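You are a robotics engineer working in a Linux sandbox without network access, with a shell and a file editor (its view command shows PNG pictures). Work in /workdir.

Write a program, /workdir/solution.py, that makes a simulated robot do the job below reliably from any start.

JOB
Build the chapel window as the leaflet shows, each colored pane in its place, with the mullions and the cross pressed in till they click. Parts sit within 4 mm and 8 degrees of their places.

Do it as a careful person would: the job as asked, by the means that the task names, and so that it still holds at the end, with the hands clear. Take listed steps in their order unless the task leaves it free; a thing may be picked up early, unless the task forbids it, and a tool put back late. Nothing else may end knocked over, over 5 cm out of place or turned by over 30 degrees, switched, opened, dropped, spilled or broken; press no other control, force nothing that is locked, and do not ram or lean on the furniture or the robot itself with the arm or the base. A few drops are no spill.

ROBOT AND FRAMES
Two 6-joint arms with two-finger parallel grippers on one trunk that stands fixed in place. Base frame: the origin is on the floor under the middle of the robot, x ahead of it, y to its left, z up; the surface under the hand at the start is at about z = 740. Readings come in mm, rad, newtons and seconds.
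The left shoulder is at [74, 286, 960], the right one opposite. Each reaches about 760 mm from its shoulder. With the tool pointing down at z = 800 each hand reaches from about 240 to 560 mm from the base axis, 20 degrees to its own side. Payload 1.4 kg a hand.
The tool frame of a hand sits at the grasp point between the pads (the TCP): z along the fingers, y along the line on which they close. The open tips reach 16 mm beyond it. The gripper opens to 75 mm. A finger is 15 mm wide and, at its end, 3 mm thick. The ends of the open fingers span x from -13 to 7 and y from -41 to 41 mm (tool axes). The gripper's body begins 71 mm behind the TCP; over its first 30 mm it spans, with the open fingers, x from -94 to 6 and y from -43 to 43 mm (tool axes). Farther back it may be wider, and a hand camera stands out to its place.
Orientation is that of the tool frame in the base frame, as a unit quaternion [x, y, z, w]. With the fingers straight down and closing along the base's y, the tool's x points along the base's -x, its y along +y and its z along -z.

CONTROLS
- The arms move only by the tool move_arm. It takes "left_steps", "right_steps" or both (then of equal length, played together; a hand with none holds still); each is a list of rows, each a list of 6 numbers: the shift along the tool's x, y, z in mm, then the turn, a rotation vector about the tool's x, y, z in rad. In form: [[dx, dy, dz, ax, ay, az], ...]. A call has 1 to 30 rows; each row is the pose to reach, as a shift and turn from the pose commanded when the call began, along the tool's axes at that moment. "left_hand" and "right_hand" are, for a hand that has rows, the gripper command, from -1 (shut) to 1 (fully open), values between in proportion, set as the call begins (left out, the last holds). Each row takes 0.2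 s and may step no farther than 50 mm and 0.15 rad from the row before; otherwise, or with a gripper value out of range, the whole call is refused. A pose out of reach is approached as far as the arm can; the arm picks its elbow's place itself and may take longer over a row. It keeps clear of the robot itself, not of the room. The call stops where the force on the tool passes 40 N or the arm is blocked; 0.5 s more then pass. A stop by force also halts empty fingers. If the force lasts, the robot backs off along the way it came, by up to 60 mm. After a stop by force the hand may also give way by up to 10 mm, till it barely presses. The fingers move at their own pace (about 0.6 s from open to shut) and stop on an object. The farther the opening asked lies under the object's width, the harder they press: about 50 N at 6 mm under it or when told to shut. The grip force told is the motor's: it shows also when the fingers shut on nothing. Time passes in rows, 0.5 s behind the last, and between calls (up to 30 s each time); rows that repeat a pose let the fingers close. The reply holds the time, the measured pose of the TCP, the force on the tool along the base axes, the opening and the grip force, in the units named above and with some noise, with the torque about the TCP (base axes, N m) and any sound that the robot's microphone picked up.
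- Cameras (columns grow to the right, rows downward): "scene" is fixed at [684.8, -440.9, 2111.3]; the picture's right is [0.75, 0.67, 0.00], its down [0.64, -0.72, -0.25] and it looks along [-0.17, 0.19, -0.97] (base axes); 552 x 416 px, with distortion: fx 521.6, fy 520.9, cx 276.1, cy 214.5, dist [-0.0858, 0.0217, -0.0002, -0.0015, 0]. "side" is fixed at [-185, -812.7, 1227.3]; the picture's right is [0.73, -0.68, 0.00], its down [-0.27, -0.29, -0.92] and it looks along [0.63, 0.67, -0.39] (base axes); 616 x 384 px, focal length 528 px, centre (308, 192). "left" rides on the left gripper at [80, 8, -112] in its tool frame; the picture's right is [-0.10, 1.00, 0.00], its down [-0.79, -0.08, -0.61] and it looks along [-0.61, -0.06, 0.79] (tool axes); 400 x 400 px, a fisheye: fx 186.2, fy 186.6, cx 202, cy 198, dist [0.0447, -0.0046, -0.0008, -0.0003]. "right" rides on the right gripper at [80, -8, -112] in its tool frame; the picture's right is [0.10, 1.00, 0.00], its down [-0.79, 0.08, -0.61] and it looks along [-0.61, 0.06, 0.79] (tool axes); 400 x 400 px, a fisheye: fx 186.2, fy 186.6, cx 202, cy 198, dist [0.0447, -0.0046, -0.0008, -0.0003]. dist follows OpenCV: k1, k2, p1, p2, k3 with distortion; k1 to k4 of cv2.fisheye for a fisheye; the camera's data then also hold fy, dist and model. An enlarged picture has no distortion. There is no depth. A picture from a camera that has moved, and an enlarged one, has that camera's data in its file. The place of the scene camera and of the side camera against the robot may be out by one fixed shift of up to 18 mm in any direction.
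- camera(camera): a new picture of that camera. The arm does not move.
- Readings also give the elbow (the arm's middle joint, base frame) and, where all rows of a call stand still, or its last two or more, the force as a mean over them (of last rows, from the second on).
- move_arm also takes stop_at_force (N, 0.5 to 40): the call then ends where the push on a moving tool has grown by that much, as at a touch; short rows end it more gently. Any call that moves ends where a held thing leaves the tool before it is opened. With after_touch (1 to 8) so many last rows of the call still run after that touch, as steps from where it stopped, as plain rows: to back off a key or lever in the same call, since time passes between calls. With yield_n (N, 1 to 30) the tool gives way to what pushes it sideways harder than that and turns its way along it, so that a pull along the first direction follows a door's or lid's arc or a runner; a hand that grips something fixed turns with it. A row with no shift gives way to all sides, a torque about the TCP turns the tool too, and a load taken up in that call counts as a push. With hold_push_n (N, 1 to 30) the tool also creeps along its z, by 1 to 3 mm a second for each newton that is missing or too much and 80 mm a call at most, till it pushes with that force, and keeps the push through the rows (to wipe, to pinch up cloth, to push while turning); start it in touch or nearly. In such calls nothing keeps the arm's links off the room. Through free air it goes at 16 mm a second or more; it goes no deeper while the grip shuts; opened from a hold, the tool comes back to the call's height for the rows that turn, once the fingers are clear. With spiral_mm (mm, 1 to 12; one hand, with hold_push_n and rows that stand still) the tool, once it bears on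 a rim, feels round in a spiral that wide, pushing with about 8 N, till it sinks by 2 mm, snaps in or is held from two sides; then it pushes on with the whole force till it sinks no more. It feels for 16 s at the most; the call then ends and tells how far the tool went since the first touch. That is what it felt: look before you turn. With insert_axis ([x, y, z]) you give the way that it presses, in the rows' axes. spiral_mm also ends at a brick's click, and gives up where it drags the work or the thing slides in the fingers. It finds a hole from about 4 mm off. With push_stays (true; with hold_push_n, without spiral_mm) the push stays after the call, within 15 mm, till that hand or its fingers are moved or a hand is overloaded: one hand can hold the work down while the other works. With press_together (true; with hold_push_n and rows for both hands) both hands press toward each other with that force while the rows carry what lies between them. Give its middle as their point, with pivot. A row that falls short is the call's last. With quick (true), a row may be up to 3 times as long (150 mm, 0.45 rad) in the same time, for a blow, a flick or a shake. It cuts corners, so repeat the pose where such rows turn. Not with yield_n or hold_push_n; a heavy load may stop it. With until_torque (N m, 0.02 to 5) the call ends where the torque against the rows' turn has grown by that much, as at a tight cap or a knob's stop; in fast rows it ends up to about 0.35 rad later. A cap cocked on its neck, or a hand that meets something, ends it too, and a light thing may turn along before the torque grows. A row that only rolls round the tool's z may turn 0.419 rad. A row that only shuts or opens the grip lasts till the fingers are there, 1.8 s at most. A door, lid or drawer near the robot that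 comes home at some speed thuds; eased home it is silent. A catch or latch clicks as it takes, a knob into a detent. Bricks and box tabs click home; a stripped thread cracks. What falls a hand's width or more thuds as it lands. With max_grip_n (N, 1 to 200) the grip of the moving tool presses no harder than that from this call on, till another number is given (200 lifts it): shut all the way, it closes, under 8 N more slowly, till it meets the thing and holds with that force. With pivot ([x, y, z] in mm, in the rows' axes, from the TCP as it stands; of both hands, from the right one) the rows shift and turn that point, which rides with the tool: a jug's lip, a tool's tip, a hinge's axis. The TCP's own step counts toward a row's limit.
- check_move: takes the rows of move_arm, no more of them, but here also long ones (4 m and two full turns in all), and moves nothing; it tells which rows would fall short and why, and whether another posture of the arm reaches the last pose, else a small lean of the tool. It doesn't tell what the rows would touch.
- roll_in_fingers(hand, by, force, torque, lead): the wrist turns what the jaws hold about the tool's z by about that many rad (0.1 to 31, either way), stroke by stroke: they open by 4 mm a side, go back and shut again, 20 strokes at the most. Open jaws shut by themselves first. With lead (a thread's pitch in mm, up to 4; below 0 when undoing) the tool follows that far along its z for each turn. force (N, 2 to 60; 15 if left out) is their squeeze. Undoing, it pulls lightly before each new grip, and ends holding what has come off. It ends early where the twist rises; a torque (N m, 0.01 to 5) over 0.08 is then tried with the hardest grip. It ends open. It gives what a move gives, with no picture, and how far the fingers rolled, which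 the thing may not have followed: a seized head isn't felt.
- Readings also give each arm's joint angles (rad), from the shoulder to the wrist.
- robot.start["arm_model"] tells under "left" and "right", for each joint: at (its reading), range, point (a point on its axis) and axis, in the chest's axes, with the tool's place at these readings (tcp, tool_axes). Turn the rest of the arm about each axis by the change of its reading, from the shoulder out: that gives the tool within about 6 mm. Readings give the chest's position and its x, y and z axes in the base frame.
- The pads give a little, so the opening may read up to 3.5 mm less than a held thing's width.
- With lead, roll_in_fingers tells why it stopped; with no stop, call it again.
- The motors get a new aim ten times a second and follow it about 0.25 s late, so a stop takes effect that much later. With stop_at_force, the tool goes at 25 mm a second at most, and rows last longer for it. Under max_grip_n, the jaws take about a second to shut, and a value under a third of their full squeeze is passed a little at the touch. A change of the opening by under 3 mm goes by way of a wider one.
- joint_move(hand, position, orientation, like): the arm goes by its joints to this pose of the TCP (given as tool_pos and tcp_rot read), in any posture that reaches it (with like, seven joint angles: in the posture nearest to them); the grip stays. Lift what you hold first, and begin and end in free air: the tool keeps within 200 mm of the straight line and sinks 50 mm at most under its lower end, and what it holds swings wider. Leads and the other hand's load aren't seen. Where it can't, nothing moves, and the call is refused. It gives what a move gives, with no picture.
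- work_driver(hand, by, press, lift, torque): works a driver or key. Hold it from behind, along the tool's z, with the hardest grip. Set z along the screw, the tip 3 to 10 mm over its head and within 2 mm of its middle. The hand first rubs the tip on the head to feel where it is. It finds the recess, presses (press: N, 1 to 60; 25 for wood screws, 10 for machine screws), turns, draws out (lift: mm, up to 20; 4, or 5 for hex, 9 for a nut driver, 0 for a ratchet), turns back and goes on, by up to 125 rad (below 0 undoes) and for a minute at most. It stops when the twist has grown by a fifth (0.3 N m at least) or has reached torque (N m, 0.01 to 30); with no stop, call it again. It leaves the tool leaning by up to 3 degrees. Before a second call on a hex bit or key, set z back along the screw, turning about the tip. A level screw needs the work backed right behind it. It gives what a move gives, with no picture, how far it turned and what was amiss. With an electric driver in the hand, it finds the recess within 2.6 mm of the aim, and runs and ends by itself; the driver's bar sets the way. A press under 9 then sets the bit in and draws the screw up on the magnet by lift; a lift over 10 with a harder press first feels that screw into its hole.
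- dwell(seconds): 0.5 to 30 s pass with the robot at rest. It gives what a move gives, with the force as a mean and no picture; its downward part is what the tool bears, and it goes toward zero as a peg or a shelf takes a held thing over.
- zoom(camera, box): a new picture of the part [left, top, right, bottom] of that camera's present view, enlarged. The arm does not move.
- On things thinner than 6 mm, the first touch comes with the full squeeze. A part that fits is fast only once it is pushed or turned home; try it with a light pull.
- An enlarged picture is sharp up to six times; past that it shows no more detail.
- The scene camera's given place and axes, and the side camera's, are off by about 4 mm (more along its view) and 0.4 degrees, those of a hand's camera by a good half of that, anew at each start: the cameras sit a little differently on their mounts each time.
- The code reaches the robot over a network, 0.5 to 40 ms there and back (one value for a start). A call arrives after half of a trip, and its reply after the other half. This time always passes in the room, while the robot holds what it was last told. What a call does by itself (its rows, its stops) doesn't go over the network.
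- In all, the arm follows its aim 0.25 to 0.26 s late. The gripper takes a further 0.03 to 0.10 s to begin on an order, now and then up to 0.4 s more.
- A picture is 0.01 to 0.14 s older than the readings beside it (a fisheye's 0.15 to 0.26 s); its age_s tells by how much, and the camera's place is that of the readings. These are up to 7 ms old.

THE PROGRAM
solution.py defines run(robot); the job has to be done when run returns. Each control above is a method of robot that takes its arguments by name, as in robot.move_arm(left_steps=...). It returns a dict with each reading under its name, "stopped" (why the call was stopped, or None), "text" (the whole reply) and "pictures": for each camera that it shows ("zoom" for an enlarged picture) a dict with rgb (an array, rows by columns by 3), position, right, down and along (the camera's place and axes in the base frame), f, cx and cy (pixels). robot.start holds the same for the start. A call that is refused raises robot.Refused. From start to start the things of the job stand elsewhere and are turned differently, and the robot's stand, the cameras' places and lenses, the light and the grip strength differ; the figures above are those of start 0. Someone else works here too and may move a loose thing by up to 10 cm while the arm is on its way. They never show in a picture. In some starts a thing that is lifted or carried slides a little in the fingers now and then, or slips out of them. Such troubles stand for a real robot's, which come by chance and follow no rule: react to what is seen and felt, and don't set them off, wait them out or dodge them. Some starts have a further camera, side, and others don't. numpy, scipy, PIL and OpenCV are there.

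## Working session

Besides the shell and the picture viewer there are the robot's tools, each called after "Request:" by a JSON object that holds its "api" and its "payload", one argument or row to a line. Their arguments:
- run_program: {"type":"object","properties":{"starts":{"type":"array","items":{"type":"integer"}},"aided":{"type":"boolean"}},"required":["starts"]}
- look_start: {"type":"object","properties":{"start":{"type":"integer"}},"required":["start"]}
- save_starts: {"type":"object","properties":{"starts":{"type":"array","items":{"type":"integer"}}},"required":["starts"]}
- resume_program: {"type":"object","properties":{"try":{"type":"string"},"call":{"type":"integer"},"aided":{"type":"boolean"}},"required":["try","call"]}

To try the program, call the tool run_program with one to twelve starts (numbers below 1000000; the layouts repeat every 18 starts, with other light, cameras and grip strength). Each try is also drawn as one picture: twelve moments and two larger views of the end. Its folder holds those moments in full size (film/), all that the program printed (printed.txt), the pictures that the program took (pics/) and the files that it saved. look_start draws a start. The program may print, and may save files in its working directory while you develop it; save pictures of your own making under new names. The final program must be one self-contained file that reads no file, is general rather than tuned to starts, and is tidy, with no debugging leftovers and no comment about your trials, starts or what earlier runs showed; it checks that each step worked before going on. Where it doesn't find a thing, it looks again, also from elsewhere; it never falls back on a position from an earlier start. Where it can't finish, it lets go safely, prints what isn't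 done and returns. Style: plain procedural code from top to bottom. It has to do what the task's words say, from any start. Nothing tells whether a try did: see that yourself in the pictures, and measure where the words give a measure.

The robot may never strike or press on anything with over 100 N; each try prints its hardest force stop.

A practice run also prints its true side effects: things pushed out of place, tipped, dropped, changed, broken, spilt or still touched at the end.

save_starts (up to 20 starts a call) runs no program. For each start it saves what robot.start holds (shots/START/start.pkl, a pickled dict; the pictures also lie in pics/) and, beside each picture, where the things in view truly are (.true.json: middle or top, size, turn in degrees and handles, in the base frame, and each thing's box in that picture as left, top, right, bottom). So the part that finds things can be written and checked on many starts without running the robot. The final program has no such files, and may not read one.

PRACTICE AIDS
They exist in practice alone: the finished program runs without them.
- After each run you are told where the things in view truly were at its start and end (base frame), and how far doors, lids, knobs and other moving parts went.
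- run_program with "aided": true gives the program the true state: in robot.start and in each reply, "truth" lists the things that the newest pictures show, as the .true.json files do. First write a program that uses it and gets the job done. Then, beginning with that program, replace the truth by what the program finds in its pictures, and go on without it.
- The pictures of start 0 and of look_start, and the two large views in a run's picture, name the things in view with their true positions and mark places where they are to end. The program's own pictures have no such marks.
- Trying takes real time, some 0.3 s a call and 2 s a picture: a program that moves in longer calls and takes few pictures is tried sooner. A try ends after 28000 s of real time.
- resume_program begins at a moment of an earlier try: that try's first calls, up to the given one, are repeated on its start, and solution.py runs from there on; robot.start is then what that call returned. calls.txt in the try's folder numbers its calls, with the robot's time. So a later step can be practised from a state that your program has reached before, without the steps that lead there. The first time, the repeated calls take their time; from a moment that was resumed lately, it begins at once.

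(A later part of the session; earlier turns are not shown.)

```bash
cd /workdir && cat src/p3_vision.py
```

```text
# ---------------------------------------------------------------- pictures

TABLE_MIDDLE, TABLE_REACH = np.array([480, 50]), np.array([280, 650])
TABLE_TINT = np.array([-0.135, -0.085])
PAINTS = {"wood": (67, 16, 0.22, 0.7), "brown": (39, 14, 0.22, 0.9), "gold": (76, 14, 0.7, 9.0),
          "yellow": (82, 14, 0.7, 9.0), "red": (0, 20, 0.7, 9.0), "green": (140, 28, 0.4, 9.0),
          "blue": (-134, 25, 0.45, 9.0), "purple": (-58, 28, 0.35, 9.0), "table": (-148, 35, 0.085, 0.35)}
things = {}
casts = {}
chance = np.random.default_rng(0)


def tints(rgb):
    logs = np.log(rgb.astype(np.float32) + 6)
    return np.stack([logs[..., 0] - logs[..., 1], logs[..., 1] - logs[..., 2]], -1)


def make_view(camera, picture):
    pose = shift(*picture["position"])
    pose[:3, :3] = Rotation.from_matrix(np.array([picture[k] for k in ("right", "down", "along")]).T).as_matrix()
    return {"camera": camera, "pose": pose, "rgb": picture["rgb"].astype(np.float32), "maps": {},
            "focal": np.array([picture["f"], picture.get("fy", picture["f"])]),
            "centre": np.array([picture["cx"], picture["cy"]]),
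            "fisheye": picture.get("model") == "fisheye", "dist": picture.get("dist", [0.0] * 5)}


def project(view, points):
    local = (np.asarray(points) - view["pose"][:3, 3]) @ view["pose"][:3, :3]
    k = view["dist"]
    if view["fisheye"]:
        angle = np.arctan2(length(local[..., :2]), local[..., 2])[..., None]
        flat = unit(local[..., :2]) * angle * np.polyval([k[3], k[2], k[1], k[0], 1], angle ** 2)
    else:
        flat = local[..., :2] / np.maximum(local[..., 2:], 1.0)
        r2 = np.minimum(length(flat) ** 2, 2.0)[..., None]
        skew = np.array([k[3], k[2]])
        flat = flat * (np.polyval([k[4], k[1], k[0], 1], r2) + 2 * (flat @ skew)[..., None]) + r2 * skew
    return flat * view["focal"] + view["centre"] - 0.5


def rays(view, pixels):
    """The directions in which pixels look."""
    lens = np.diag([*view["focal"], 1.0])
    lens[:2, 2] = view["centre"] - 0.5
    undistort = cv2.fisheye.undistortPoints if view["fisheye"] else cv2.undistortPoints
    flat = undistort(np.array(pixels, float).reshape(-1, 1, 2), lens, np.array(view["dist"], float))[:, 0]
    return unit(np.c_[flat, np.ones(len(flat))]) @ view["pose"][:3, :3].T


def in_picture(view, pixels, border=4):
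    size = np.array(view["rgb"].shape[1::-1])
    inside = ((pixels > border) & (pixels < size - 1 - border)).all(-1)
    return inside & (length(pixels - size / 2) < 0.53 * size[0] - border) if view["fisheye"] else inside


def sample(image, pixels):
    """The image's values at an array of pixels, rows by columns by 2."""
    return cv2.remap(image, pixels.astype(np.float32), None, cv2.INTER_LINEAR, borderMode=cv2.BORDER_REPLICATE)


def learn_cast(view):
    """Take the camera's colour cast from the pale blue table."""
    x, y = np.mgrid[230:620:6, -400:450:6].reshape(2, -1)
    pixels = project(view, np.stack([x, y, 0 * x + TABLE], -1))
    colours = sample(view["rgb"], pixels[None])[0][in_picture(view, pixels)]
    tint = tints(colours)
    pale = tint[(length(tint) < 0.33) & (colours.mean(-1) > 95)]
    casts[view["camera"]] = np.percentile(pale, 30, 0) - TABLE_TINT if len(pale) > 100 else np.zeros(2)


def ramp(values, low, high):
    return np.clip((values - low) / (high - low), 0, 1)


def paint_map(view, paint):
    """How well each pixel matches a paint, from 0 to 1."""
    maps = view["maps"]
    if not maps:
        smooth = cv2.GaussianBlur(view["rgb"], (0, 0), 0.7)
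        tint = tints(smooth) - casts[view["camera"]] * ramp(smooth[..., 1:], 256, 225)
        tint[..., 0] = np.where((smooth[..., 0] > 246) & (tint[..., 1] > 0.15),
                                np.maximum(tint[..., 0], 0.45 * tint[..., 1]), tint[..., 0])
        maps.update(hue=np.arctan2(tint[..., 1], tint[..., 0]) / DEG, depth=length(tint),
                    light=np.log(view["rgb"].mean(-1) + 6))
    if paint not in maps:
        if paint == "white":
            shaded = 0.14 * ramp(maps["light"], 5.35, 5.1)
            match = (ramp(maps["depth"] - shaded, 0.18, 0.11) * ramp(maps["light"], 4.0, 4.4)
                     * (1 - paint_map(view, "table")))
        elif paint == "tinted":
            match = np.max([paint_map(view, one) for one in PANE_PAINTS], 0)
        elif paint == "black":
            match = ramp(maps["depth"], 0.26, 0.16) * ramp(maps["light"], 4.7, 4.3)
        else:
            hue, width, low, high = PAINTS[paint]
            match = (ramp(abs((maps["hue"] - hue + 180) % 360 - 180), 1.3 * width, 0.7 * width)
                     * ramp(maps["depth"], 0.7 * low, 1.15 * low) * ramp(maps["depth"], 1.2 * high, 0.85 * high))
        maps[paint] = match.astype(np.float32)
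    return maps[paint]


# ---------------------------------------------------------------- fitting shapes to pictures

def first_hits(origin, ends, among=None):
    """For rays from a point: where each first meets a known thing (1 at its end), and the paint there."""
    nearest, paints = np.full(len(ends), np.inf), np.full(len(ends), "", "U8")
    ways = unit(ends - origin)
    for thing in things.values() if among is None else among:
        back = inverse(thing["pose"])
        start = apply(back, [origin])[0]
        for part in SHAPES[thing["shape"]]["solids"]:
            middle = (part["points"].min(0) + part["points"].max(0)) / 2
            towards = thing["pose"][:3, :3] @ (middle - start)
            near = np.flatnonzero(length(np.cross(ways, towards)) < length(part["points"] - middle).max())
            slope = (apply(back, ends[near]) - start) @ part["planes"][:, :3].T + 1e-12
            crossing = -(part["planes"][:, :3] @ start + part["planes"][:, 3]) / slope
            enter = np.where(slope < 0, crossing, -np.inf).max(1)
            hit = (enter < np.where(slope > 0, crossing, np.inf).min(1)) & (enter > 0) & (enter < nearest[near])
            nearest[near[hit]], paints[near[hit]] = enter[hit], part["paint"]
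    return nearest, paints


def pick_rows(table, rows):
    return {key: column[rows] for key, column in table.items()}


def visible_edges(view, names, most=500):
    """Points on those edges of the named things that the view should show."""
    eye, tables = view["pose"][:3, 3], []
    for name in names:
        edges, pose = dict(SHAPES[things[name]["shape"]]["edges"]), things[name]["pose"]
        edges["at"] = apply(pose, edges["at"])
        edges.update({key: edges[key] @ pose[:3, :3].T for key in ("along", "first", "second")})
        tables.append(edges)
    edges = {key: np.concatenate([table[key] for table in tables]) for key in tables[0]}
    ray = unit(edges["at"] - eye)
    facing = -np.array([(ray * edges[key]).sum(-1) for key in ("first", "second")])
    mirroring = (facing > 0) & (facing < 0.1) & np.isin(edges["paint"], PANE_PAINTS)
    first, second = (facing > 0) & ~mirroring
    edges["mirroring"] = mirroring.any(0)
    sharp = (edges["first"] * edges["second"]).sum(-1) < 0.75
    wanted = np.choose(edges["kind"], [(first != second) | (first & sharp), first, first & ~second])
    edges["crease"] = (edges["kind"] == OUTLINE) & first & second
    outward = unit(np.cross(edges["along"], ray))
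    lean = edges["second"] + edges["first"] * np.where(first & second, -1, 1)[:, None]
    edges["outward"] = outward * np.sign((outward * lean).sum(-1))[:, None]
    pixels = project(view, edges["at"])
    tangent = project(view, edges["at"] + edges["along"] * 0.1) - pixels
    across = project(view, edges["at"] + edges["outward"] * 0.1) - pixels
    normal = unit(tangent[:, ::-1] * [1, -1])
    edges["normal"] = normal * np.sign((normal * across).sum(-1))[:, None]
    edges["scale"] = abs((normal * across).sum(-1)) * 10 + 1e-6
    wanted &= in_picture(view, pixels) & (edges["from_end"] * length(tangent) * 10 > 1.2)
    rows = np.flatnonzero(wanted)
    cells = np.c_[pixels[rows] // 3, (edges["normal"][rows] * 1.2).round(), edges["crease"][rows]]
    rows = rows[np.sort(np.unique(cells, axis=0, return_index=True)[1])]
    edges = pick_rows(edges, rows[::1 + len(rows) // (2 * most)])
    aside = edges["outward"] * (2.5 / edges["scale"])[:, None]
    slack = np.where(edges["kind"] == OUTLINE, 0.4, 5.0) / length(edges["at"] - eye)
    free = first_hits(eye, edges["at"])[0] > 1 - slack
    for side in (-1, 1):
        reach, paints = first_hits(eye, edges["at"] + side * aside)
        free &= (reach > 1 - slack - 3 * length(aside) / length(edges["at"] - eye)) | (paints == edges["paint"]) & (side < 0)
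    edges["crease"] |= (edges["kind"] == OUTLINE) & (paints == edges["paint"]) & ~edges["mirroring"]
    edges["channel"] = np.where(edges["kind"] == OUTLINE, edges["paint"], "light")
    rows = np.flatnonzero(free)
    return pick_rows(edges, rows[::1 + len(rows) // most])


def correction(twist, centre):
    return shift(*centre) @ from_step(twist) @ shift(*-centre)


def pixel_slopes(view, points, centre):
    """How the pixels of points move when the points shift, and turn about a centre."""
    pixels = project(view, points)
    moves = [np.broadcast_to(axis, points.shape) for axis in np.eye(3)]
    moves += [np.cross(axis, points - centre) for axis in np.eye(3)]
    sizes = [0.1] * 3 + [0.001] * 3
    return pixels, np.stack([(project(view, points + m * s) - pixels) / s for m, s in zip(moves, sizes)], -1)


def outline_slope(view, channel, blur):
    """The gradient of a paint's map, scaled to about 1 at a clean outline."""
    if (channel, blur) not in view["maps"]:
        paint_map(view, "table")
        smooth = cv2.GaussianBlur(paint_map(view, channel), (0, 0), blur)
        slope = np.dstack(np.gradient(smooth)[::-1]) * 2.5 * blur
        view["maps"][channel, blur] = (slope / np.maximum(1, length(slope))[..., None]).astype(np.float32)
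    return view["maps"][channel, blur]


def rough_fit(view, edges, centre, spread):
    """Search widely for the move, in units of the spread, that lays outlines on their paints."""
    rows = np.flatnonzero(~edges["crease"])
    edges = pick_rows(edges, rows[::1 + len(rows) // 250])
    if len(rows) < 10:
        return np.zeros(spread.shape[1])
    pixels, slopes = pixel_slopes(view, edges["at"], centre)
    slopes = slopes @ spread
    stiffness, axes = np.linalg.eigh(np.einsum("nia,nib->ab", slopes, slopes) / len(pixels))
    tries = chance.normal(size=(3000, len(axes))) * 1.3
    tries[0] = 0
    for blur in (5.0, 3.5, 2.5, 1.8, 1.3):
        moved = pixels + (tries @ slopes.reshape(-1, len(axes)).T).reshape(len(tries), -1, 2)
        score = -0.008 * (tries ** 2).sum(1)
        for channel in np.unique(edges["channel"]):
            mine = edges["channel"] == channel
            slope = sample(outline_slope(view, channel, blur), moved[:, mine])
            score -= np.einsum("kni,ni->k", slope, edges["normal"][mine]) / len(pixels)
        best = tries[np.argsort(-score)[:25]]
        jitter = np.minimum(0.6, 0.4 * blur / np.sqrt(abs(stiffness) + 1e-9))
        tries = np.vstack([best, best.repeat(32, 0) + (chance.normal(size=(800, len(axes))) * jitter) @ axes.T])
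    return best[0]


def edge_offsets(view, edges, pixels, reach):
    """Along each normal: how far off the likeliest edge lies, and how clear it is (0 to 1)."""
    steps = np.arange(-reach - 2, reach + 2.1, 0.5)
    line = pixels[:, None] + steps[:, None] * edges["normal"][:, None]
    beside = (edges["normal"][:, ::-1] * [1, -1])[:, None]
    colour = sum(sample(view["rgb"], line + k * beside) for k in (-1, 0, 1)) / 3
    change = colour[:, 5:-3] ** 1.5 - colour[:, 3:-5] ** 1.5
    inner, outer = np.log(colour[:, 1:-7] + 10), np.log(colour[:, 7:-1] + 10)
    match = np.zeros(line.shape[:2], np.float32)
    for paint in np.unique(edges["paint"]):
        match[edges["paint"] == paint] = sample(paint_map(view, paint), line[edges["paint"] == paint])
    gate = np.where(edges["crease"][:, None], np.minimum(match[:, :-8], match[:, 8:]),
                    (0.15 + 0.85 * match[:, :-8]) * (1 - 0.6 * match[:, 8:]))
    gate = np.where(edges["kind"][:, None] == OUTLINE, gate, (change.sum(-1) < 0) * match[:, :-8] ** 0.3)
    size = length(change)
    clarity = ramp(length(outer - inner), 0.06, 0.35) * gate
    peak = (size[:, 1:-1] >= size[:, :-2]) & (size[:, 1:-1] > size[:, 2:])
    merit = peak * (clarity * np.sqrt(size) * np.exp(-(steps[4:-4] / reach) ** 2))[:, 1:-1]
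    rows, k = np.arange(len(pixels)), merit.argmax(1) + 1
    before, here, after = size[rows, k - 1], size[rows, k], size[rows, k + 1]
    offsets = steps[k + 4] + 0.25 * np.clip((after - before) / (2 * here - before - after + 1e-6), -1, 1)
    return offsets, clarity[rows, k] * (merit.max(1) > 0)


def move_things(names, move):
    for name in names:
        things[name]["pose"] = move @ things[name]["pose"]


def fit(names, views, centre, spread, search=True):
    """Find the rigid move that lays the named things on the pictures.

    The columns of spread are the moves (shift, turn about centre) to be expected. Gives the move,
    the share of the outline that was found again, and the spread that is left.
    """
    amount, move, found, information = np.zeros(spread.shape[1]), np.eye(4), 0.0, np.eye(spread.shape[1])
    if search:
        amount = rough_fit(views[0], visible_edges(views[0], names), centre, spread)
    for count, reaches in enumerate([(4, 3, 2)] + [(6, 4, 3)] * (len(views) > 1) + [(2, 2)]):
        move = correction(spread @ amount, centre)
        move_things(names, move)
        seen = [(view, visible_edges(view, names)) for view in (views if count else views[:1])]
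        move_things(names, inverse(move))
        seen = [(view, edges, apply(inverse(move), edges["at"])) for view, edges in seen if len(edges["at"]) > 5]
        if not seen:
            return np.eye(4), 0.0, spread
        for reach in reaches:
            rows = []
            for view, edges, points in seen:
                twist = spread @ amount
                pixels, slopes = pixel_slopes(view, apply(correction(twist, centre), points), centre + twist[:3])
                offsets, clarity = edge_offsets(view, edges, pixels, reach)
                noise = np.hypot(0.3, 0.15 * edges["scale"])
                weight = clarity * np.where(edges["crease"], 0.3, 1) * min(1, 60 / len(points))
                rows.append((np.einsum("ni,nia->na", edges["normal"], slopes) @ spread, offsets, noise, weight,
                             clarity, edges["crease"]))
            slopes, offsets, noise, weight, clarity, crease = map(np.concatenate, zip(*rows))
            change = np.zeros(len(amount))
            for loose in (2 * reach, reach, 2, 2):
                trust = weight / noise ** 2 / (1 + ((offsets - slopes @ change) / (loose * noise)) ** 2) ** 2
                information = np.eye(len(amount)) + (slopes.T * trust) @ slopes
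                change = np.linalg.solve(information, (slopes.T * trust) @ offsets - amount)
            amount = amount + change
            close = abs(offsets - slopes @ change) < 0.4 + 2 * noise
            counted = ~crease | ((~crease).sum() < 15)
            found = (close & (clarity > 0.3) & counted).sum() / max(12, counted.sum())
    return correction(spread @ amount, centre), found, spread @ np.linalg.cholesky(np.linalg.inv(information))


# ---------------------------------------------------------------- searching the table

def footprint(members, cell):
    """Probe points for a group of things at the origin: on its top, and on a ring round it."""
    points = np.vstack([apply(m["pose"], SHAPES[m["shape"]]["points"]) for m in members])
    half = int(abs(points[:, :2]).max() / cell) + 6
    x, y = np.mgrid[-half:half + 1, -half:half + 1].reshape(2, -1) * cell
    reach, paints = first_hits(np.array([0, 0, 1e6]), np.stack([x, y, 0 * x], -1), members)
    heights = np.where(np.isfinite(reach), (1 - reach) * 1e6, 0)
    inside = np.isfinite(reach).reshape(2 * half + 1, -1)
    away = cv2.distanceTransform((~inside).astype(np.uint8), cv2.DIST_L2, 3).ravel()
    layers = {}
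    for paint in set(paints) & {"white", *PAINTS}:
        levels = np.where(paints == paint, (heights / (4 * cell)).round(), -1)
        share = (paints == paint).sum() ** 0.5 / sum((paints == p).sum() ** 0.5 for p in set(paints) - {""})
        for level in np.unique(levels[levels >= 0]):
            chosen = levels == level
            layers[paint, heights[chosen].mean()] = (np.c_[x, y][chosen], share / (paints == paint).sum())
    ring = (away > 1.3) & (away < 4.3)
    main = SHAPES[members[0]["shape"]]["solids"][0]["paint"]
    layers[main, 0.4 * min(points[:, 2].max(), 24) + 0.01] = (np.c_[x, y][ring], -1 / ring.sum())
    return layers, int(half * 1.42)


def likely_places(view, members, yaws, count, middle=TABLE_MIDDLE, reach=TABLE_REACH, cell=3.0):
    """The places on the table, within reach of a middle, where the picture looks most like the group."""
    layers, half = footprint(members, cell)
    x, y = np.meshgrid(*(np.arange(m - r, m + r, cell) for m, r in zip(middle, reach)), indexing="ij")
    wide_x, wide_y = np.meshgrid(x[0, 0] + np.arange(-half, len(x) + half) * cell,
                                 y[0, 0] + np.arange(-half, x.shape[1] + half) * cell, indexing="ij")
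    flats = {}
    for paint, height in layers:
        pixels = project(view, np.stack([wide_x, wide_y, 0 * wide_x + TABLE + height], -1))
        flats[paint, height] = np.where(in_picture(view, pixels, 0), sample(paint_map(view, paint), pixels), 0.3)
    best, best_yaw = np.full(x.shape, -1.0), np.zeros(x.shape)
    for yaw in yaws:
        score = 0
        for key, (probes, weight) in layers.items():
            kernel = np.zeros((2 * half + 1,) * 2, np.float32)
            np.add.at(kernel, tuple((probes @ turn(Z, yaw)[:2, :2].T / cell).round().astype(int).T + half), weight)
            score += cv2.matchTemplate(flats[key].astype(np.float32), kernel, cv2.TM_CCORR)
        best_yaw, best = np.where(score > best, yaw, best_yaw), np.maximum(score, best)
    places = []
    for _ in range(count):
        k = np.unravel_index(best.argmax(), best.shape)
        places.append((best[k], on_table(x[k], y[k], best_yaw[k])))
        best[np.hypot(x - x[k], y - y[k]) < 0.5 * half * cell] = -1
    return places


def at_height(view, pixels, height):
    """The points that pixels show, if these lie at a height over the table."""
    eye, ways = view["pose"][:3, 3], rays(view, pixels)
    return eye + ways * (TABLE + height - eye[2]) / np.minimum(ways[:, 2:], -0.05)


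def stray_paint(view, paint):
    """A map that is 1 where a paint shows that no known thing accounts for, 0 where it may be hidden, and else negative."""
    shown, eye = paint_map(view, paint) > 0.5, view["pose"][:3, 3]
    grid = np.mgrid[0:shown.shape[0]:2, 0:shown.shape[1]:2][::-1] + 0.5
    ends = at_height(view, grid.reshape(2, -1).T, 0)
    reach, paints = first_hits(eye, ends)
    behind = first_hits(eye, ends, [thing for thing in things.values() if thing["shape"] in ("stand", "shelf")])[0]
    known, tall = (cv2.resize(mask.reshape(grid.shape[1:]).astype(np.float32), shown.shape[::-1])
                   for mask in ((paints == paint) | (behind < 1), (1 - reach) * (eye[2] - TABLE) > 45))
    margin = np.ones((2 * int(2 * view["focal"][0] / (eye[2] - TABLE)) + 3,) * 2)
    return np.where(shown, 1 - np.ceil(cv2.dilate(known, margin)), 0.65 * tall - 0.7)


def stray_patches(view, paint, near):
    """The pixels of each patch of stray paint over the table, large and near ones first."""
    count, labels = cv2.connectedComponents((stray_paint(view, paint) > 0).astype(np.uint8))
    patches = []
    for label in np.flatnonzero(np.bincount(labels.ravel(), minlength=count)[1:] > 8) + 1:
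        pixels = np.argwhere(labels == label)[:, ::-1]
        point = at_height(view, [pixels.mean(0)], 15)[0]
        area = len(pixels) * (length(point - view["pose"][:3, 3]) / view["focal"][0]) ** 2
        if 60 < area < 25000 and (abs(point[:2] - TABLE_MIDDLE) < TABLE_REACH).all():
            patches.append((length((point - near)[:2]) / 150 - np.log(min(area, 1500)), pixels))
    return [pixels for _, pixels in sorted(patches, key=lambda patch: patch[0])]


FACES = np.array([np.eye(4), turn(X, np.pi), *(turn(axis, way * np.pi / 2) for axis in (X, Y) for way in (1, -1))])


def likely_poses(view, shape_name, pixel):
    """Poses of a part, on any of its faces or leaning, in which it covers the stray paint round a pixel best."""
    solids = SHAPES[shape_name]["solids"]
    inside = np.vstack([chance.dirichlet([1.5 / len(part["points"])] * len(part["points"]), 50) @ part["points"]
                        for part in solids if part["paint"] == solids[0]["paint"]])
    middle, stray = inside.mean(0), stray_paint(view, solids[0]["paint"])
    poses = (turn(Z, np.arange(0, 360, 45) * DEG)[:, None] @ FACES).reshape(-1, 4, 4)
    poses[:, :3, 3] = [at_height(view, [pixel], -apply(pose, inside - middle)[:, 2].min())[0] for pose in poses]
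    eye, reach = view["pose"][:3, 3], length(inside - middle).max()
    for scatter in np.repeat([1.0, 0.6, 0.35, 0.2, 0.1], 3):
        noise = chance.normal(size=(len(poses), 40, 7)) * scatter * (np.arange(40) > 0)[:, None]
        noise[:, ::2, [3, 4, 6]] = 0
        tries = poses[:, None].repeat(40, 1)
        turns = Rotation.from_rotvec((noise[..., 3:6] * [0.25, 0.25, 0.3]).reshape(-1, 3)).as_matrix()
        tries[..., :3, :3] = turns.reshape(-1, 40, 3, 3) @ tries[..., :3, :3]
        tries[..., :3, 3] += noise[..., :3] * [0.2, 0.2, 0] * reach + 0.1 * noise[..., 6:] * (eye - tries[..., :3, 3])
        points = apply(tries, inside - middle)
        pixels = project(view, points)
        spread = pixels - pixels.mean(-2, keepdims=True)
        scores = (np.sqrt(abs(np.linalg.det(spread.swapaxes(-1, -2) @ spread)))
                  * sample(stray, pixels.reshape(-1, len(inside), 2)).mean(1).reshape(len(poses), -1))
        lowest = points[..., 2].min(-1) - TABLE
        scores -= abs(scores) * (0.5 * ramp(lowest, -4, -20) + 0.08 * ramp(lowest, 4, 40))
        poses, best = tries[np.arange(len(poses)), scores.argmax(1)], scores.max(1)
    return poses[np.argsort(-best)] @ shift(*-middle)
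```

```bash
cd /workdir && cat src/p4_move.py src/p5_plan.py
```

```text
# ---------------------------------------------------------------- moving the arms

LAG = np.array([7.0, 27.5, 18.5, 22.0, 16.3, 12.7]) / 1000
SAG = np.array([0.0, -4.0, -3.0, 0.0, 0.0, 0.0]) / 1000
STIFFNESS = np.array([80, 80, 80, 10, 10, 10]) * 1000.0
TIPS = (0, 0, 10)
JOINT_CHOICES = np.array(list(itertools.product((0, 1), repeat=6)))
arms = {}
belief = SimpleNamespace(slots={}, cover=np.zeros((0, 0)), latched=0, tried=[], reseated=[], lost=[],
                         worked_at=np.r_[TABLE_MIDDLE, TABLE])


class Trouble(Exception):
    """A step did not work out. It names the thing that has to be looked for again, if any."""

    def __init__(self, message, missing=None):
        super().__init__(message)
        self.missing = missing


def read_joints(reply, hand):
    """The joint angles as read, sharpened by the finer reading of the tool's place."""
    joints = np.delete(reply[hand + "_joint angles"], 2)
    place = tool_at(hand, joints)[:3, 3]
    slopes = jacobian(hand, joints, place)[:3]
    return joints + slopes.T @ np.linalg.solve(slopes @ slopes.T + 125 ** 2 * np.eye(3), reply[hand + "_tool_pos"] - place)


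def make_arm(robot, hand):
    joints = read_joints(robot.start, hand)
    camera = make_view(hand, robot.start["pictures"][hand])["pose"]
    return SimpleNamespace(robot=robot, hand=hand, aim=joints, adrift=True, read=joints, offset=np.zeros(6),
                           lag=LAG.copy(), sag=SAG.copy(), mount=inverse(tool_at(hand, joints)) @ camera,
                           held=None, grip=None, width=0.0)


def follow_arm(arm):
    """Put the model of the hand, and what it holds, where the arm truly is."""
    arm.joints = arm.read + arm.offset
    arm.tool = tool_at(arm.hand, arm.joints)
    for part, side in (("palm", 0), ("finger+", 1), ("finger-", -1)):
        things[f"{arm.hand} {part}"] = {"shape": part, "pose": arm.tool @ shift(y=side * arm.opening / 2),
                                        "base": arm.hand}
    if arm.held:
        things[arm.held]["pose"] = arm.tool @ arm.grip


def note(reply):
    for hand, arm in arms.items():
        arm.read = read_joints(reply, hand)
        arm.opening, arm.force = reply[hand + "_opening"], np.array(reply[hand + "_ft_force"])
        follow_arm(arm)
    sounds = str(reply.get("heard", ""))
    belief.latched += sounds.count("snap") - sounds.count("pop")
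    return reply


def effort(hand, path):
    """How many rows of move_arm each leg of a path of joint angles takes."""
    poses = tool_at(hand, path)
    steps = step_between(poses[:-1], poses[1:])
    return np.maximum(length(steps[:, :3]) / 40, length(steps[:, 3:]) / 0.09)


def send(arm, aims, **options):
    """Command one set of joint angles after another."""
    aims = np.vstack([arm.aim, np.clip(aims, LOWEST, HIGHEST)])
    aims = np.vstack([np.linspace(a, b, int(rows) + 2)[1:] for a, b, rows in zip(aims, aims[1:], effort(arm.hand, aims))])
    for first in range(0, len(aims), 30):
        rows = step_between(tool_at(arm.hand, arm.aim), tool_at(arm.hand, aims[first:first + 30]))
        reply = note(arm.robot.move_arm(**{arm.hand + "_steps": rows.tolist()}, **options))
        arm.aim = aims[first:first + 30][-1]
        if reply["stopped"] or any("out of reach" in key for key in reply):
            arm.aim, arm.adrift = arm.read, True
            raise Trouble(f"the {arm.hand} arm stopped: {reply['stopped'] or 'out of reach'}")


def resync(arm):
    """After a stop the commanded pose is unknown: set it anew."""
    if arm.adrift:
        pose = tool_at(arm.hand, arm.read)
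        note(arm.robot.joint_move(hand=arm.hand, position=pose[:3, 3].tolist(),
                                  orientation=Rotation.from_matrix(pose[:3, :3]).as_quat().tolist(),
                                  like=np.insert(arm.read, 2, 0).tolist()))
        arm.aim, arm.adrift = joints_for(arm.hand, pose), False


def bearing(arm, push=0.0):
    """What the soft joints must be told beyond their angles, to bear what is held and to push down."""
    point = things[arm.held]["pose"][:3, 3] if arm.held else apply(arm.tool, [TIPS])[0]
    lift = (WEIGHTS.get(things[arm.held]["shape"], 0.0) if arm.held else 0.0) - push
    return arm.sag + jacobian(arm.hand, arm.joints, point)[2] * lift / STIFFNESS


def drive(arm, path, push=0.0, learn=False, **options):
    """Go along true joint angles, leading each joint by the friction that holds it back."""
    if np.isnan(path).any():
        raise Trouble(f"the {arm.hand} arm does not reach")
    resync(arm)
    place, way, aims = arm.read, np.zeros(6), []
    for goal in np.array(path) - arm.offset:
        moves = abs(goal - place) > 0.0005
        way, place = np.where(moves, np.sign(goal - place), way), np.where(moves, goal, place)
        aims.append(place + way * arm.lag)
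    take_up = arm.read + 0.8 * np.sign(aims[0] - arm.read) * arm.lag
    send(arm, np.array([take_up, *aims, aims[-1], aims[-1], place]) + bearing(arm, push), **options)
    if learn:
        short = np.clip(place - arm.read, -0.008, 0.008) * abs(way)
        arm.lag = np.clip(arm.lag + 0.25 * short * way, 0.6 * LAG, 1.6 * LAG)
        arm.sag = arm.sag + 0.25 * short


def eased(hand, corners, pace=1.0):
    """Joint angles along a path with corners, starting and ending gently."""
    fine = np.vstack([np.linspace(a, b, 8, endpoint=False) for a, b in zip(corners, corners[1:])] + [corners[-1]])
    done = np.r_[0, np.cumsum(effort(hand, fine) + 1e-9)]
    parts = np.linspace(0, np.pi, int(1.6 * done[-1] / pace) + 5)[1:]
    return np.stack([np.interp(done[-1] * (1 - np.cos(parts)) / 2, done, column) for column in fine.T], -1)


def slide(arm, goal, pace=0.4):
    """Take the tool to a pose in a straight line."""
    step = step_between(arm.tool, goal)
    corners = joints_for(arm.hand, np.array([arm.tool @ from_step(step * part) for part in np.linspace(0, 1, 7)]))
    if np.isnan(corners).any():
        raise Trouble(f"the {arm.hand} arm does not reach")
    drive(arm, eased(arm.hand, corners, pace))


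def lift(arm, rise):
    """Take an empty hand straight up, or up and back where the arm does not reach that high."""
    goals = shift(z=rise) @ arm.tool @ shift(z=-np.arange(0, 60, 15))
    slide(arm, goals[(leeway(joints_for(arm.hand, goals)) > 0).argmax()])


def settle(arm, goal, tip, within, turn_within, lean=(0.0, 0.0)):
    """Nudge a few joints at a time till a point of the tool (tip, in its frame) is where the goal puts it.

    The height matters less: the point may lie a little off along an upright or leaning line.
    Tells whether it was about there already.
    """
    weigh = np.diag(1 / np.array([within, within, max(within, 2.0), *[turn_within] * 3]))
    weigh[:2, 2] = -np.array(lean) / within
    for count in range(10):
        here, there = apply(arm.tool, [tip])[0], apply(goal, [tip])[0]
        miss = weigh @ np.r_[there - here, Rotation.from_matrix(goal[:3, :3] @ arm.tool[:3, :3].T).as_rotvec()]
        if max(length(miss[:3]), length(miss[3:])) < (1 if count else 1.3):
            break
        slopes = weigh @ jacobian(arm.hand, arm.joints, here) * JOINT_CHOICES[1:, None]
        nudges = np.linalg.pinv(slopes) @ miss
        left = length(miss - np.einsum("kij,kj->ki", slopes, nudges)) ** 2 + (slopes ** 2).sum((1, 2)) * 0.0012 ** 2
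        drive(arm, arm.joints + np.linspace(0, 1, 4)[1:, None] * nudges[left.argmin()], learn=True)
    return count == 0


def shoulder_lean(arm, point):
    """How far a point goes sideways for each mm that the shoulder alone lifts it."""
    slopes = jacobian(arm.hand, arm.joints, point)[:3, 1]
    return slopes[:2] / slopes[2]


def dip(arm, point, drop, push):
    """Lower a point by the shoulder alone, while friction keeps the other joints still."""
    nudge = -drop / jacobian(arm.hand, arm.joints, point)[2, 1] * np.eye(6)[1]
    drive(arm, arm.joints + np.linspace(0, 1, 5)[1:, None] * nudge, push)


def finger_order(arm, opening):
    return {} if opening is None else {arm.hand + "_hand": float(np.clip(opening / 37.5 - 1, -1, 1))}


def set_fingers(arm, opening):
    resync(arm)
    send(arm, [arm.aim] * 4, **finger_order(arm, opening))


# ---------------------------------------------------------------- planning

PARKED = np.array([-1.25, 0.0, 1.3, 1.2, 1.57, 0.0])
FINGER_BALLS = [(x, side * thick, z, radius, side)
                for z, inner, count, thick, radius in [(14.5, -7.5, 3, 1.5, 1.5), (8, -12, 4, 2, 2.5), (2, -16, 4, 2.5, 3.5),
                                                       (-5, -21, 5, 3, 4.5), (-13, -25, 5, 4, 6), (-23, -31, 4, 6, 9),
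                                                       (-35, -38, 4, 9, 13), (-52, -52, 3, 13, 18)]
                for x in np.linspace(inner, 6 - thick, count) for side in (1, -1)]
BODY_BALLS = [(x, y, -94, 32, 0) for x in (-72, -44, -16) for y in (-28, 0, 28)] + [
    (-44, 0, -130, 42, 0), (-44, 0, -166, 45, 0), (80, 0, -112, 30, 0), (50, 0, -125, 22, 0), (20, 0, -135, 22, 0)]
BALLS = np.array(FINGER_BALLS + BODY_BALLS)
FOREARM = [(x, 0, 60) for x in (65, 125, 185, 245)]
NO_LOAD = np.zeros((0, 3))


def kind_of(name):
    return things[name]["shape"].split()[-1]


def gaps(centres, radii, ignore):
    """How far balls are from the table and the known things, up to 40 mm."""
    radii = np.broadcast_to(radii, centres.shape[:-1])
    room = np.minimum(centres[..., 2] - TABLE - radii, 40)
    for name, thing in things.items():
        if name not in ignore and thing["base"] not in ignore:
            form = SHAPES[thing["shape"]]
            corners = apply(thing["pose"], form["points"])
            near = np.maximum(corners.min(0) - centres, centres - corners.max(0)).max(-1) - radii < room
            local = apply(inverse(thing["pose"]), centres[near])
            for part in form["solids"]:
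                outside = (local @ part["planes"][:, :3].T + part["planes"][:, 3]).max(-1, initial=-1e3)
                room[near] = np.minimum(room[near], outside - radii[near])
    return room


def ball_gaps(hand, joints, opening, load=NO_LOAD):
    """The room round the fingers, the body of the hand, the forearm and a load (points in the tool's frame)."""
    frames = links(hand, joints)
    centres = [apply(frames[-1], BALLS[:, :3] + BALLS[:, 4:] * [0, opening / 2, 0]), apply(frames[2], FOREARM),
               apply(frames[-1], load)]
    return gaps(np.concatenate(centres, -2), np.r_[BALLS[:, 3], [45] * len(FOREARM), np.zeros(len(load))], SIDE)


def clearance(hand, joints, opening, load=NO_LOAD):
    return ball_gaps(hand, joints, opening, load).min(-1)


def load_of(arm):
    if not arm.held:
        return NO_LOAD
    points = SHAPES[things[arm.held]["shape"]]["edges"]["at"]
    return apply(arm.grip, points[::1 + len(points) // 70])


def route(arm, goal):
    """Corners of a path of joint angles that keeps clear, and rather high."""
    start, best, least = arm.joints, None, np.inf
    ends = clearance(arm.hand, np.array([start, goal]), arm.opening, load_of(arm))
    for margin, scatter in itertools.product((1.0, 0.6, 0.2), (0.0, 0.1, 0.2, 0.35, 0.5, 0.7)):
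        parts = np.sort(chance.beta(0.6, 0.6, (40, 2, 1)), 1)
        vias = start + (goal - start) * parts + chance.normal(size=(40, 2, 6)) * scatter
        rises = chance.uniform(0, 150, (40, 1)) * (np.arange(40) > 0)[:, None]
        vias = joints_for(arm.hand, shift(z=rises) @ tool_at(arm.hand, vias))
        for via in vias[leeway(vias).min(1) > 0][:20]:
            corners = np.array([start, *via, goal])
            rows = effort(arm.hand, corners)
            if rows.sum() > least:
                continue
            path = np.vstack([np.linspace(a, b, int(2 * n) + 3) for a, b, n in zip(corners, corners[1:], rows)])
            tools = tool_at(arm.hand, path)
            way = np.r_[0, np.cumsum(length(np.diff(tools[:, :3, 3], axis=0)))]
            wanted = np.minimum(ends[0] + 0.15 * margin * way, ends[1] + 0.15 * margin * (way[-1] - way)) - 2
            wanted = np.minimum(wanted, 8 + 14 * margin)
            room = clearance(arm.hand, path, arm.opening, load_of(arm))
            lowest = apply(tools, np.vstack([[0, 0, 16], load_of(arm)]))[..., 2].min(1)
            cost = rows.sum() * (1 + ramp(lowest, 915, 800).mean() + ramp(room, 40, 15).mean())
            if (room > wanted).all() and cost < least:
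                best, least = corners, cost
        if best is not None:
            return best
    raise Trouble(f"there is no free way for the {arm.hand} arm")


def travel(arm, goal, opening=None):
    """Go to joint angles through free air, with the other arm out of the way."""
    other = arms[OTHER[arm.hand]]
    if goal is not PARKED and abs(other.joints - PARKED).max() > 0.2:
        travel(other, PARKED)
    drive(arm, eased(arm.hand, route(arm, goal)), **finger_order(arm, opening))
    doubt(arm.hand, [0.003] * 6)


def viewpoint(arm, point, distance, swing, slant):
    """Joint angles from which the hand's camera sees a point past the fingers, and their cost."""
    ahead = np.arctan2(point[1] - 300 * SIDE[arm.hand], point[0] - 60)
    yaw, tilt, far = np.array(list(itertools.product(np.arange(-60, 61, 20) * DEG, np.arange(-20, 51, 10) * DEG,
                                                     (0, 40, 80, 120, 200, 300)))).T
    poses = (shift(*point) @ turn(Z, ahead + yaw) @ turn(Y, -tilt) @ DOWN @ turn(Y, -16 * DEG)
             @ shift(z=-distance - far) @ turn(Y, 16 * DEG) @ shift(*-arm.mount[:3, 3]))
    joints = joints_for(arm.hand, poses)
    cost = abs(yaw - swing) + abs(tilt - slant) + far / 80 + 3 * ramp(leeway(joints), 0.3, 0.05)
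    rows = np.flatnonzero(leeway(joints) > 0.05)
    cost[leeway(joints) <= 0.05] = np.inf
    cost[rows[clearance(arm.hand, joints[rows], arm.opening) < 30]] = np.inf
    return joints[cost.argmin()], cost.min()


# For each kind of part, the ways to hold it: the turn of the closing line from the part's y, the
# width, how low the finger tips go, where they stop if the part lies, the pad's height, and a cost.
GRIPS = {"light": [(0, 38, 7.5, 8, 10, 0.0)],
         "mullion": [(90, 16, 119, 9, 30, 0.0), (0, 18, 119, 8, 30, 0.15), (90, 16, 139, 0, 10, 1.0)],
         "pane": [(90, 56, 20, 2.5, 20, 0.0), (0, 5, 20, 0, 20, 1.0)],
         "gable": [(90, 28, 58, 8, 12, 0.0), (0, 30, 35, 0, 25, 1.2)],
         "crown": [(0, 26, 56, 0, 12, 0.0)],
         "cross": [(0, 10, 38, 0, 28, 0.0), (90, 38, 39, 5, 12, 0.1)]}
HALF_TURNS = turn(Z, np.array([0, np.pi]))
SYMMETRIES = {"light": turn(Z, np.arange(0, 360, 20) * DEG), "mullion": HALF_TURNS, "gable": HALF_TURNS,
              "cross": HALF_TURNS, "crown": HALF_TURNS,
              "pane": np.concatenate([HALF_TURNS, HALF_TURNS @ shift(z=PANE_HEIGHT) @ turn(X, np.pi)])}


def grasps_for(yaw, width, floor, far_side, pad, cost):
    """Tool poses in the part's frame for one way to hold it, with their costs."""
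    tilt = np.arange(-130, 131, 8) * DEG + 2 * DEG
    upright = np.clip(pad / 2 * np.tan(np.clip(tilt - 20 * DEG, -1, 1)), -8, 8)
    lying = np.sign(tilt) * (far_side - 1 - 6.7 * abs(np.cos(tilt)))
    wanted = np.r_[abs(tilt) < 100 * DEG, (abs(tilt) > 40 * DEG) & (far_side > 0)]
    tilt, across, extra = np.tile(tilt, 2)[wanted], np.r_[upright, lying][wanted], np.repeat([0, 0.8], len(tilt))[wanted]
    poses = (turn(Z, yaw * DEG) @ shift(across, 0, floor + 6.7 * abs(np.sin(tilt))) @ turn(Y, -tilt) @ DOWN
             @ shift(0.7, 0, -15.6))
    return poses, cost + extra + abs(tilt - 22 * DEG) + 3 * ramp(tilt, 0, -40 * DEG)


def gape(width):
    return min(75, width + 14)


def working_costs(arm, tools, opening, care=1.0):
    """How awkward it is to work at tool poses and straight above them; infinite where it can't be done."""
    joints = joints_for(arm.hand, shift(z=np.array([0, 16, 55])[:, None, None]) @ tools)
    room = leeway(joints - arm.offset).min(0)
    within = room > 0.05 * care
    costs = np.where(within, 1.5 * ramp(room, 0.35, 0.05) ** 2, np.inf)
    fingers, body = (part.min((0, 2)) for part in np.split(ball_gaps(arm.hand, joints[:, within], opening),
                                                           [len(FINGER_BALLS)], -1))
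    costs[within] += np.where((fingers > 1.2 * care - 1) & (body > 4 * care), 1.5 * ramp(body, 22, 4), np.inf)
    return costs


def holds(name, pose):
    """For each arm and grip, the cost of holding a part at a pose, by symmetry and grasp."""
    at_rest, things[name]["pose"] = things[name]["pose"], pose
    poses = pose @ SYMMETRIES[kind_of(name)][:, None]
    costs = {(hand, grip): working_costs(arms[hand], poses @ grasps_for(*grip)[0], gape(grip[1]))
             for hand in SIDE for grip in GRIPS[kind_of(name)]}
    things[name]["pose"] = at_rest
    return costs


def cheapest(moves):
    return min(moves, key=lambda move: move.cost, default=SimpleNamespace(cost=np.inf))


def best_move(name, taking, leaving, place):
    """The best arm and grasp that do both for taking a part and for leaving it."""
    moves = []
    for hand, grip in taking:
        grasps, costs = grasps_for(*grip)
        costs = costs + taking[hand, grip].min(0) + leaving[hand, grip].min(0)
        k = costs.argmin()
        moves.append(SimpleNamespace(cost=costs[k] + 0.5 * belief.tried.count((name, hand, grip)), name=name,
                                     arm=arms[hand], grip=grip, place=place,
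                                     grasp=SYMMETRIES[kind_of(name)][taking[hand, grip][:, k].argmin()] @ grasps[k]))
    return cheapest(moves)


def make_place(shape_name, pose, on=None, entry=0.0, release=0.0, span=30.0, catch=False):
    """Where a part goes: how far above its seat it enters and is let go, and how wide the mouth is."""
    return SimpleNamespace(shape=shape_name, pose=pose, on=on, entry=entry, release=release, span=span,
                           catch=catch, part=None)


def place_pose(place, rise=0.0):
    return shift(z=rise) @ (things[place.on]["pose"] if place.on else np.eye(4)) @ place.pose


def direct_move(name, place, widths=None):
    taking = {(hand, grip): costs for (hand, grip), costs in holds(name, things[name]["pose"]).items()
              if not widths or grip[1] in widths}
    return best_move(name, taking, holds(name, place_pose(place, place.release)), place)


def free_spots(name, away_from=()):
    """Places on the bare table where a part can be stood for a while."""
    view, shape_name = scene_view(), things[name]["shape"]
    half = abs(SHAPES[shape_name]["points"][:, :2]).max(0) + 28
    probes = [(x * half[0], y * half[1], 0) for x in np.linspace(-1, 1, 9) for y in np.linspace(-1, 1, 5)]
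    poses = on_table(*chance.uniform((250, -520, 0), (640, 560, np.pi), (1500, 3)).T)
    bare = (sample(paint_map(view, "table"), project(view, apply(poses, probes))) > 0.3).mean(1) > 0.95
    bare &= gaps(apply(poses @ shift(z=12), probes), 0, [name, *SIDE]).min(1) > 3
    for point in away_from:
        bare &= length(poses[:, :2, 3] - point[:2]) > 200
    return [make_place(shape_name, pose) for pose in poses[bare][:150]]


def move_by_table(names, place, away_from=()):
    """The first of two moves that take one of some like parts to a place, with a new grasp in between."""
    taking = {name: holds(name, things[name]["pose"]) for name in names}
    leaving, moves = holds(names[0], place_pose(place, place.release)), []
    for spot in free_spots(names[0], away_from):
        between = holds(names[0], spot.pose)
        moves.append(cheapest(best_move(name, taking[name], between, spot) for name in names))
        moves[-1].cost += 1.5 + best_move(names[0], between, leaving, place).cost
    return cheapest(moves)


def in_the_way(name, place, others):
    """The fewest of some other parts without which a part can be taken to a place."""
    for count in range(1, len(others) + 1):
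        costs = {}
        for gone in itertools.combinations(others, count):
            move_things(gone, shift(z=-500))
            costs[gone] = direct_move(name, place).cost
            move_things(gone, shift(z=500))
        if min(costs.values()) < 3:
            return min(costs, key=costs.get)
    return ()
```

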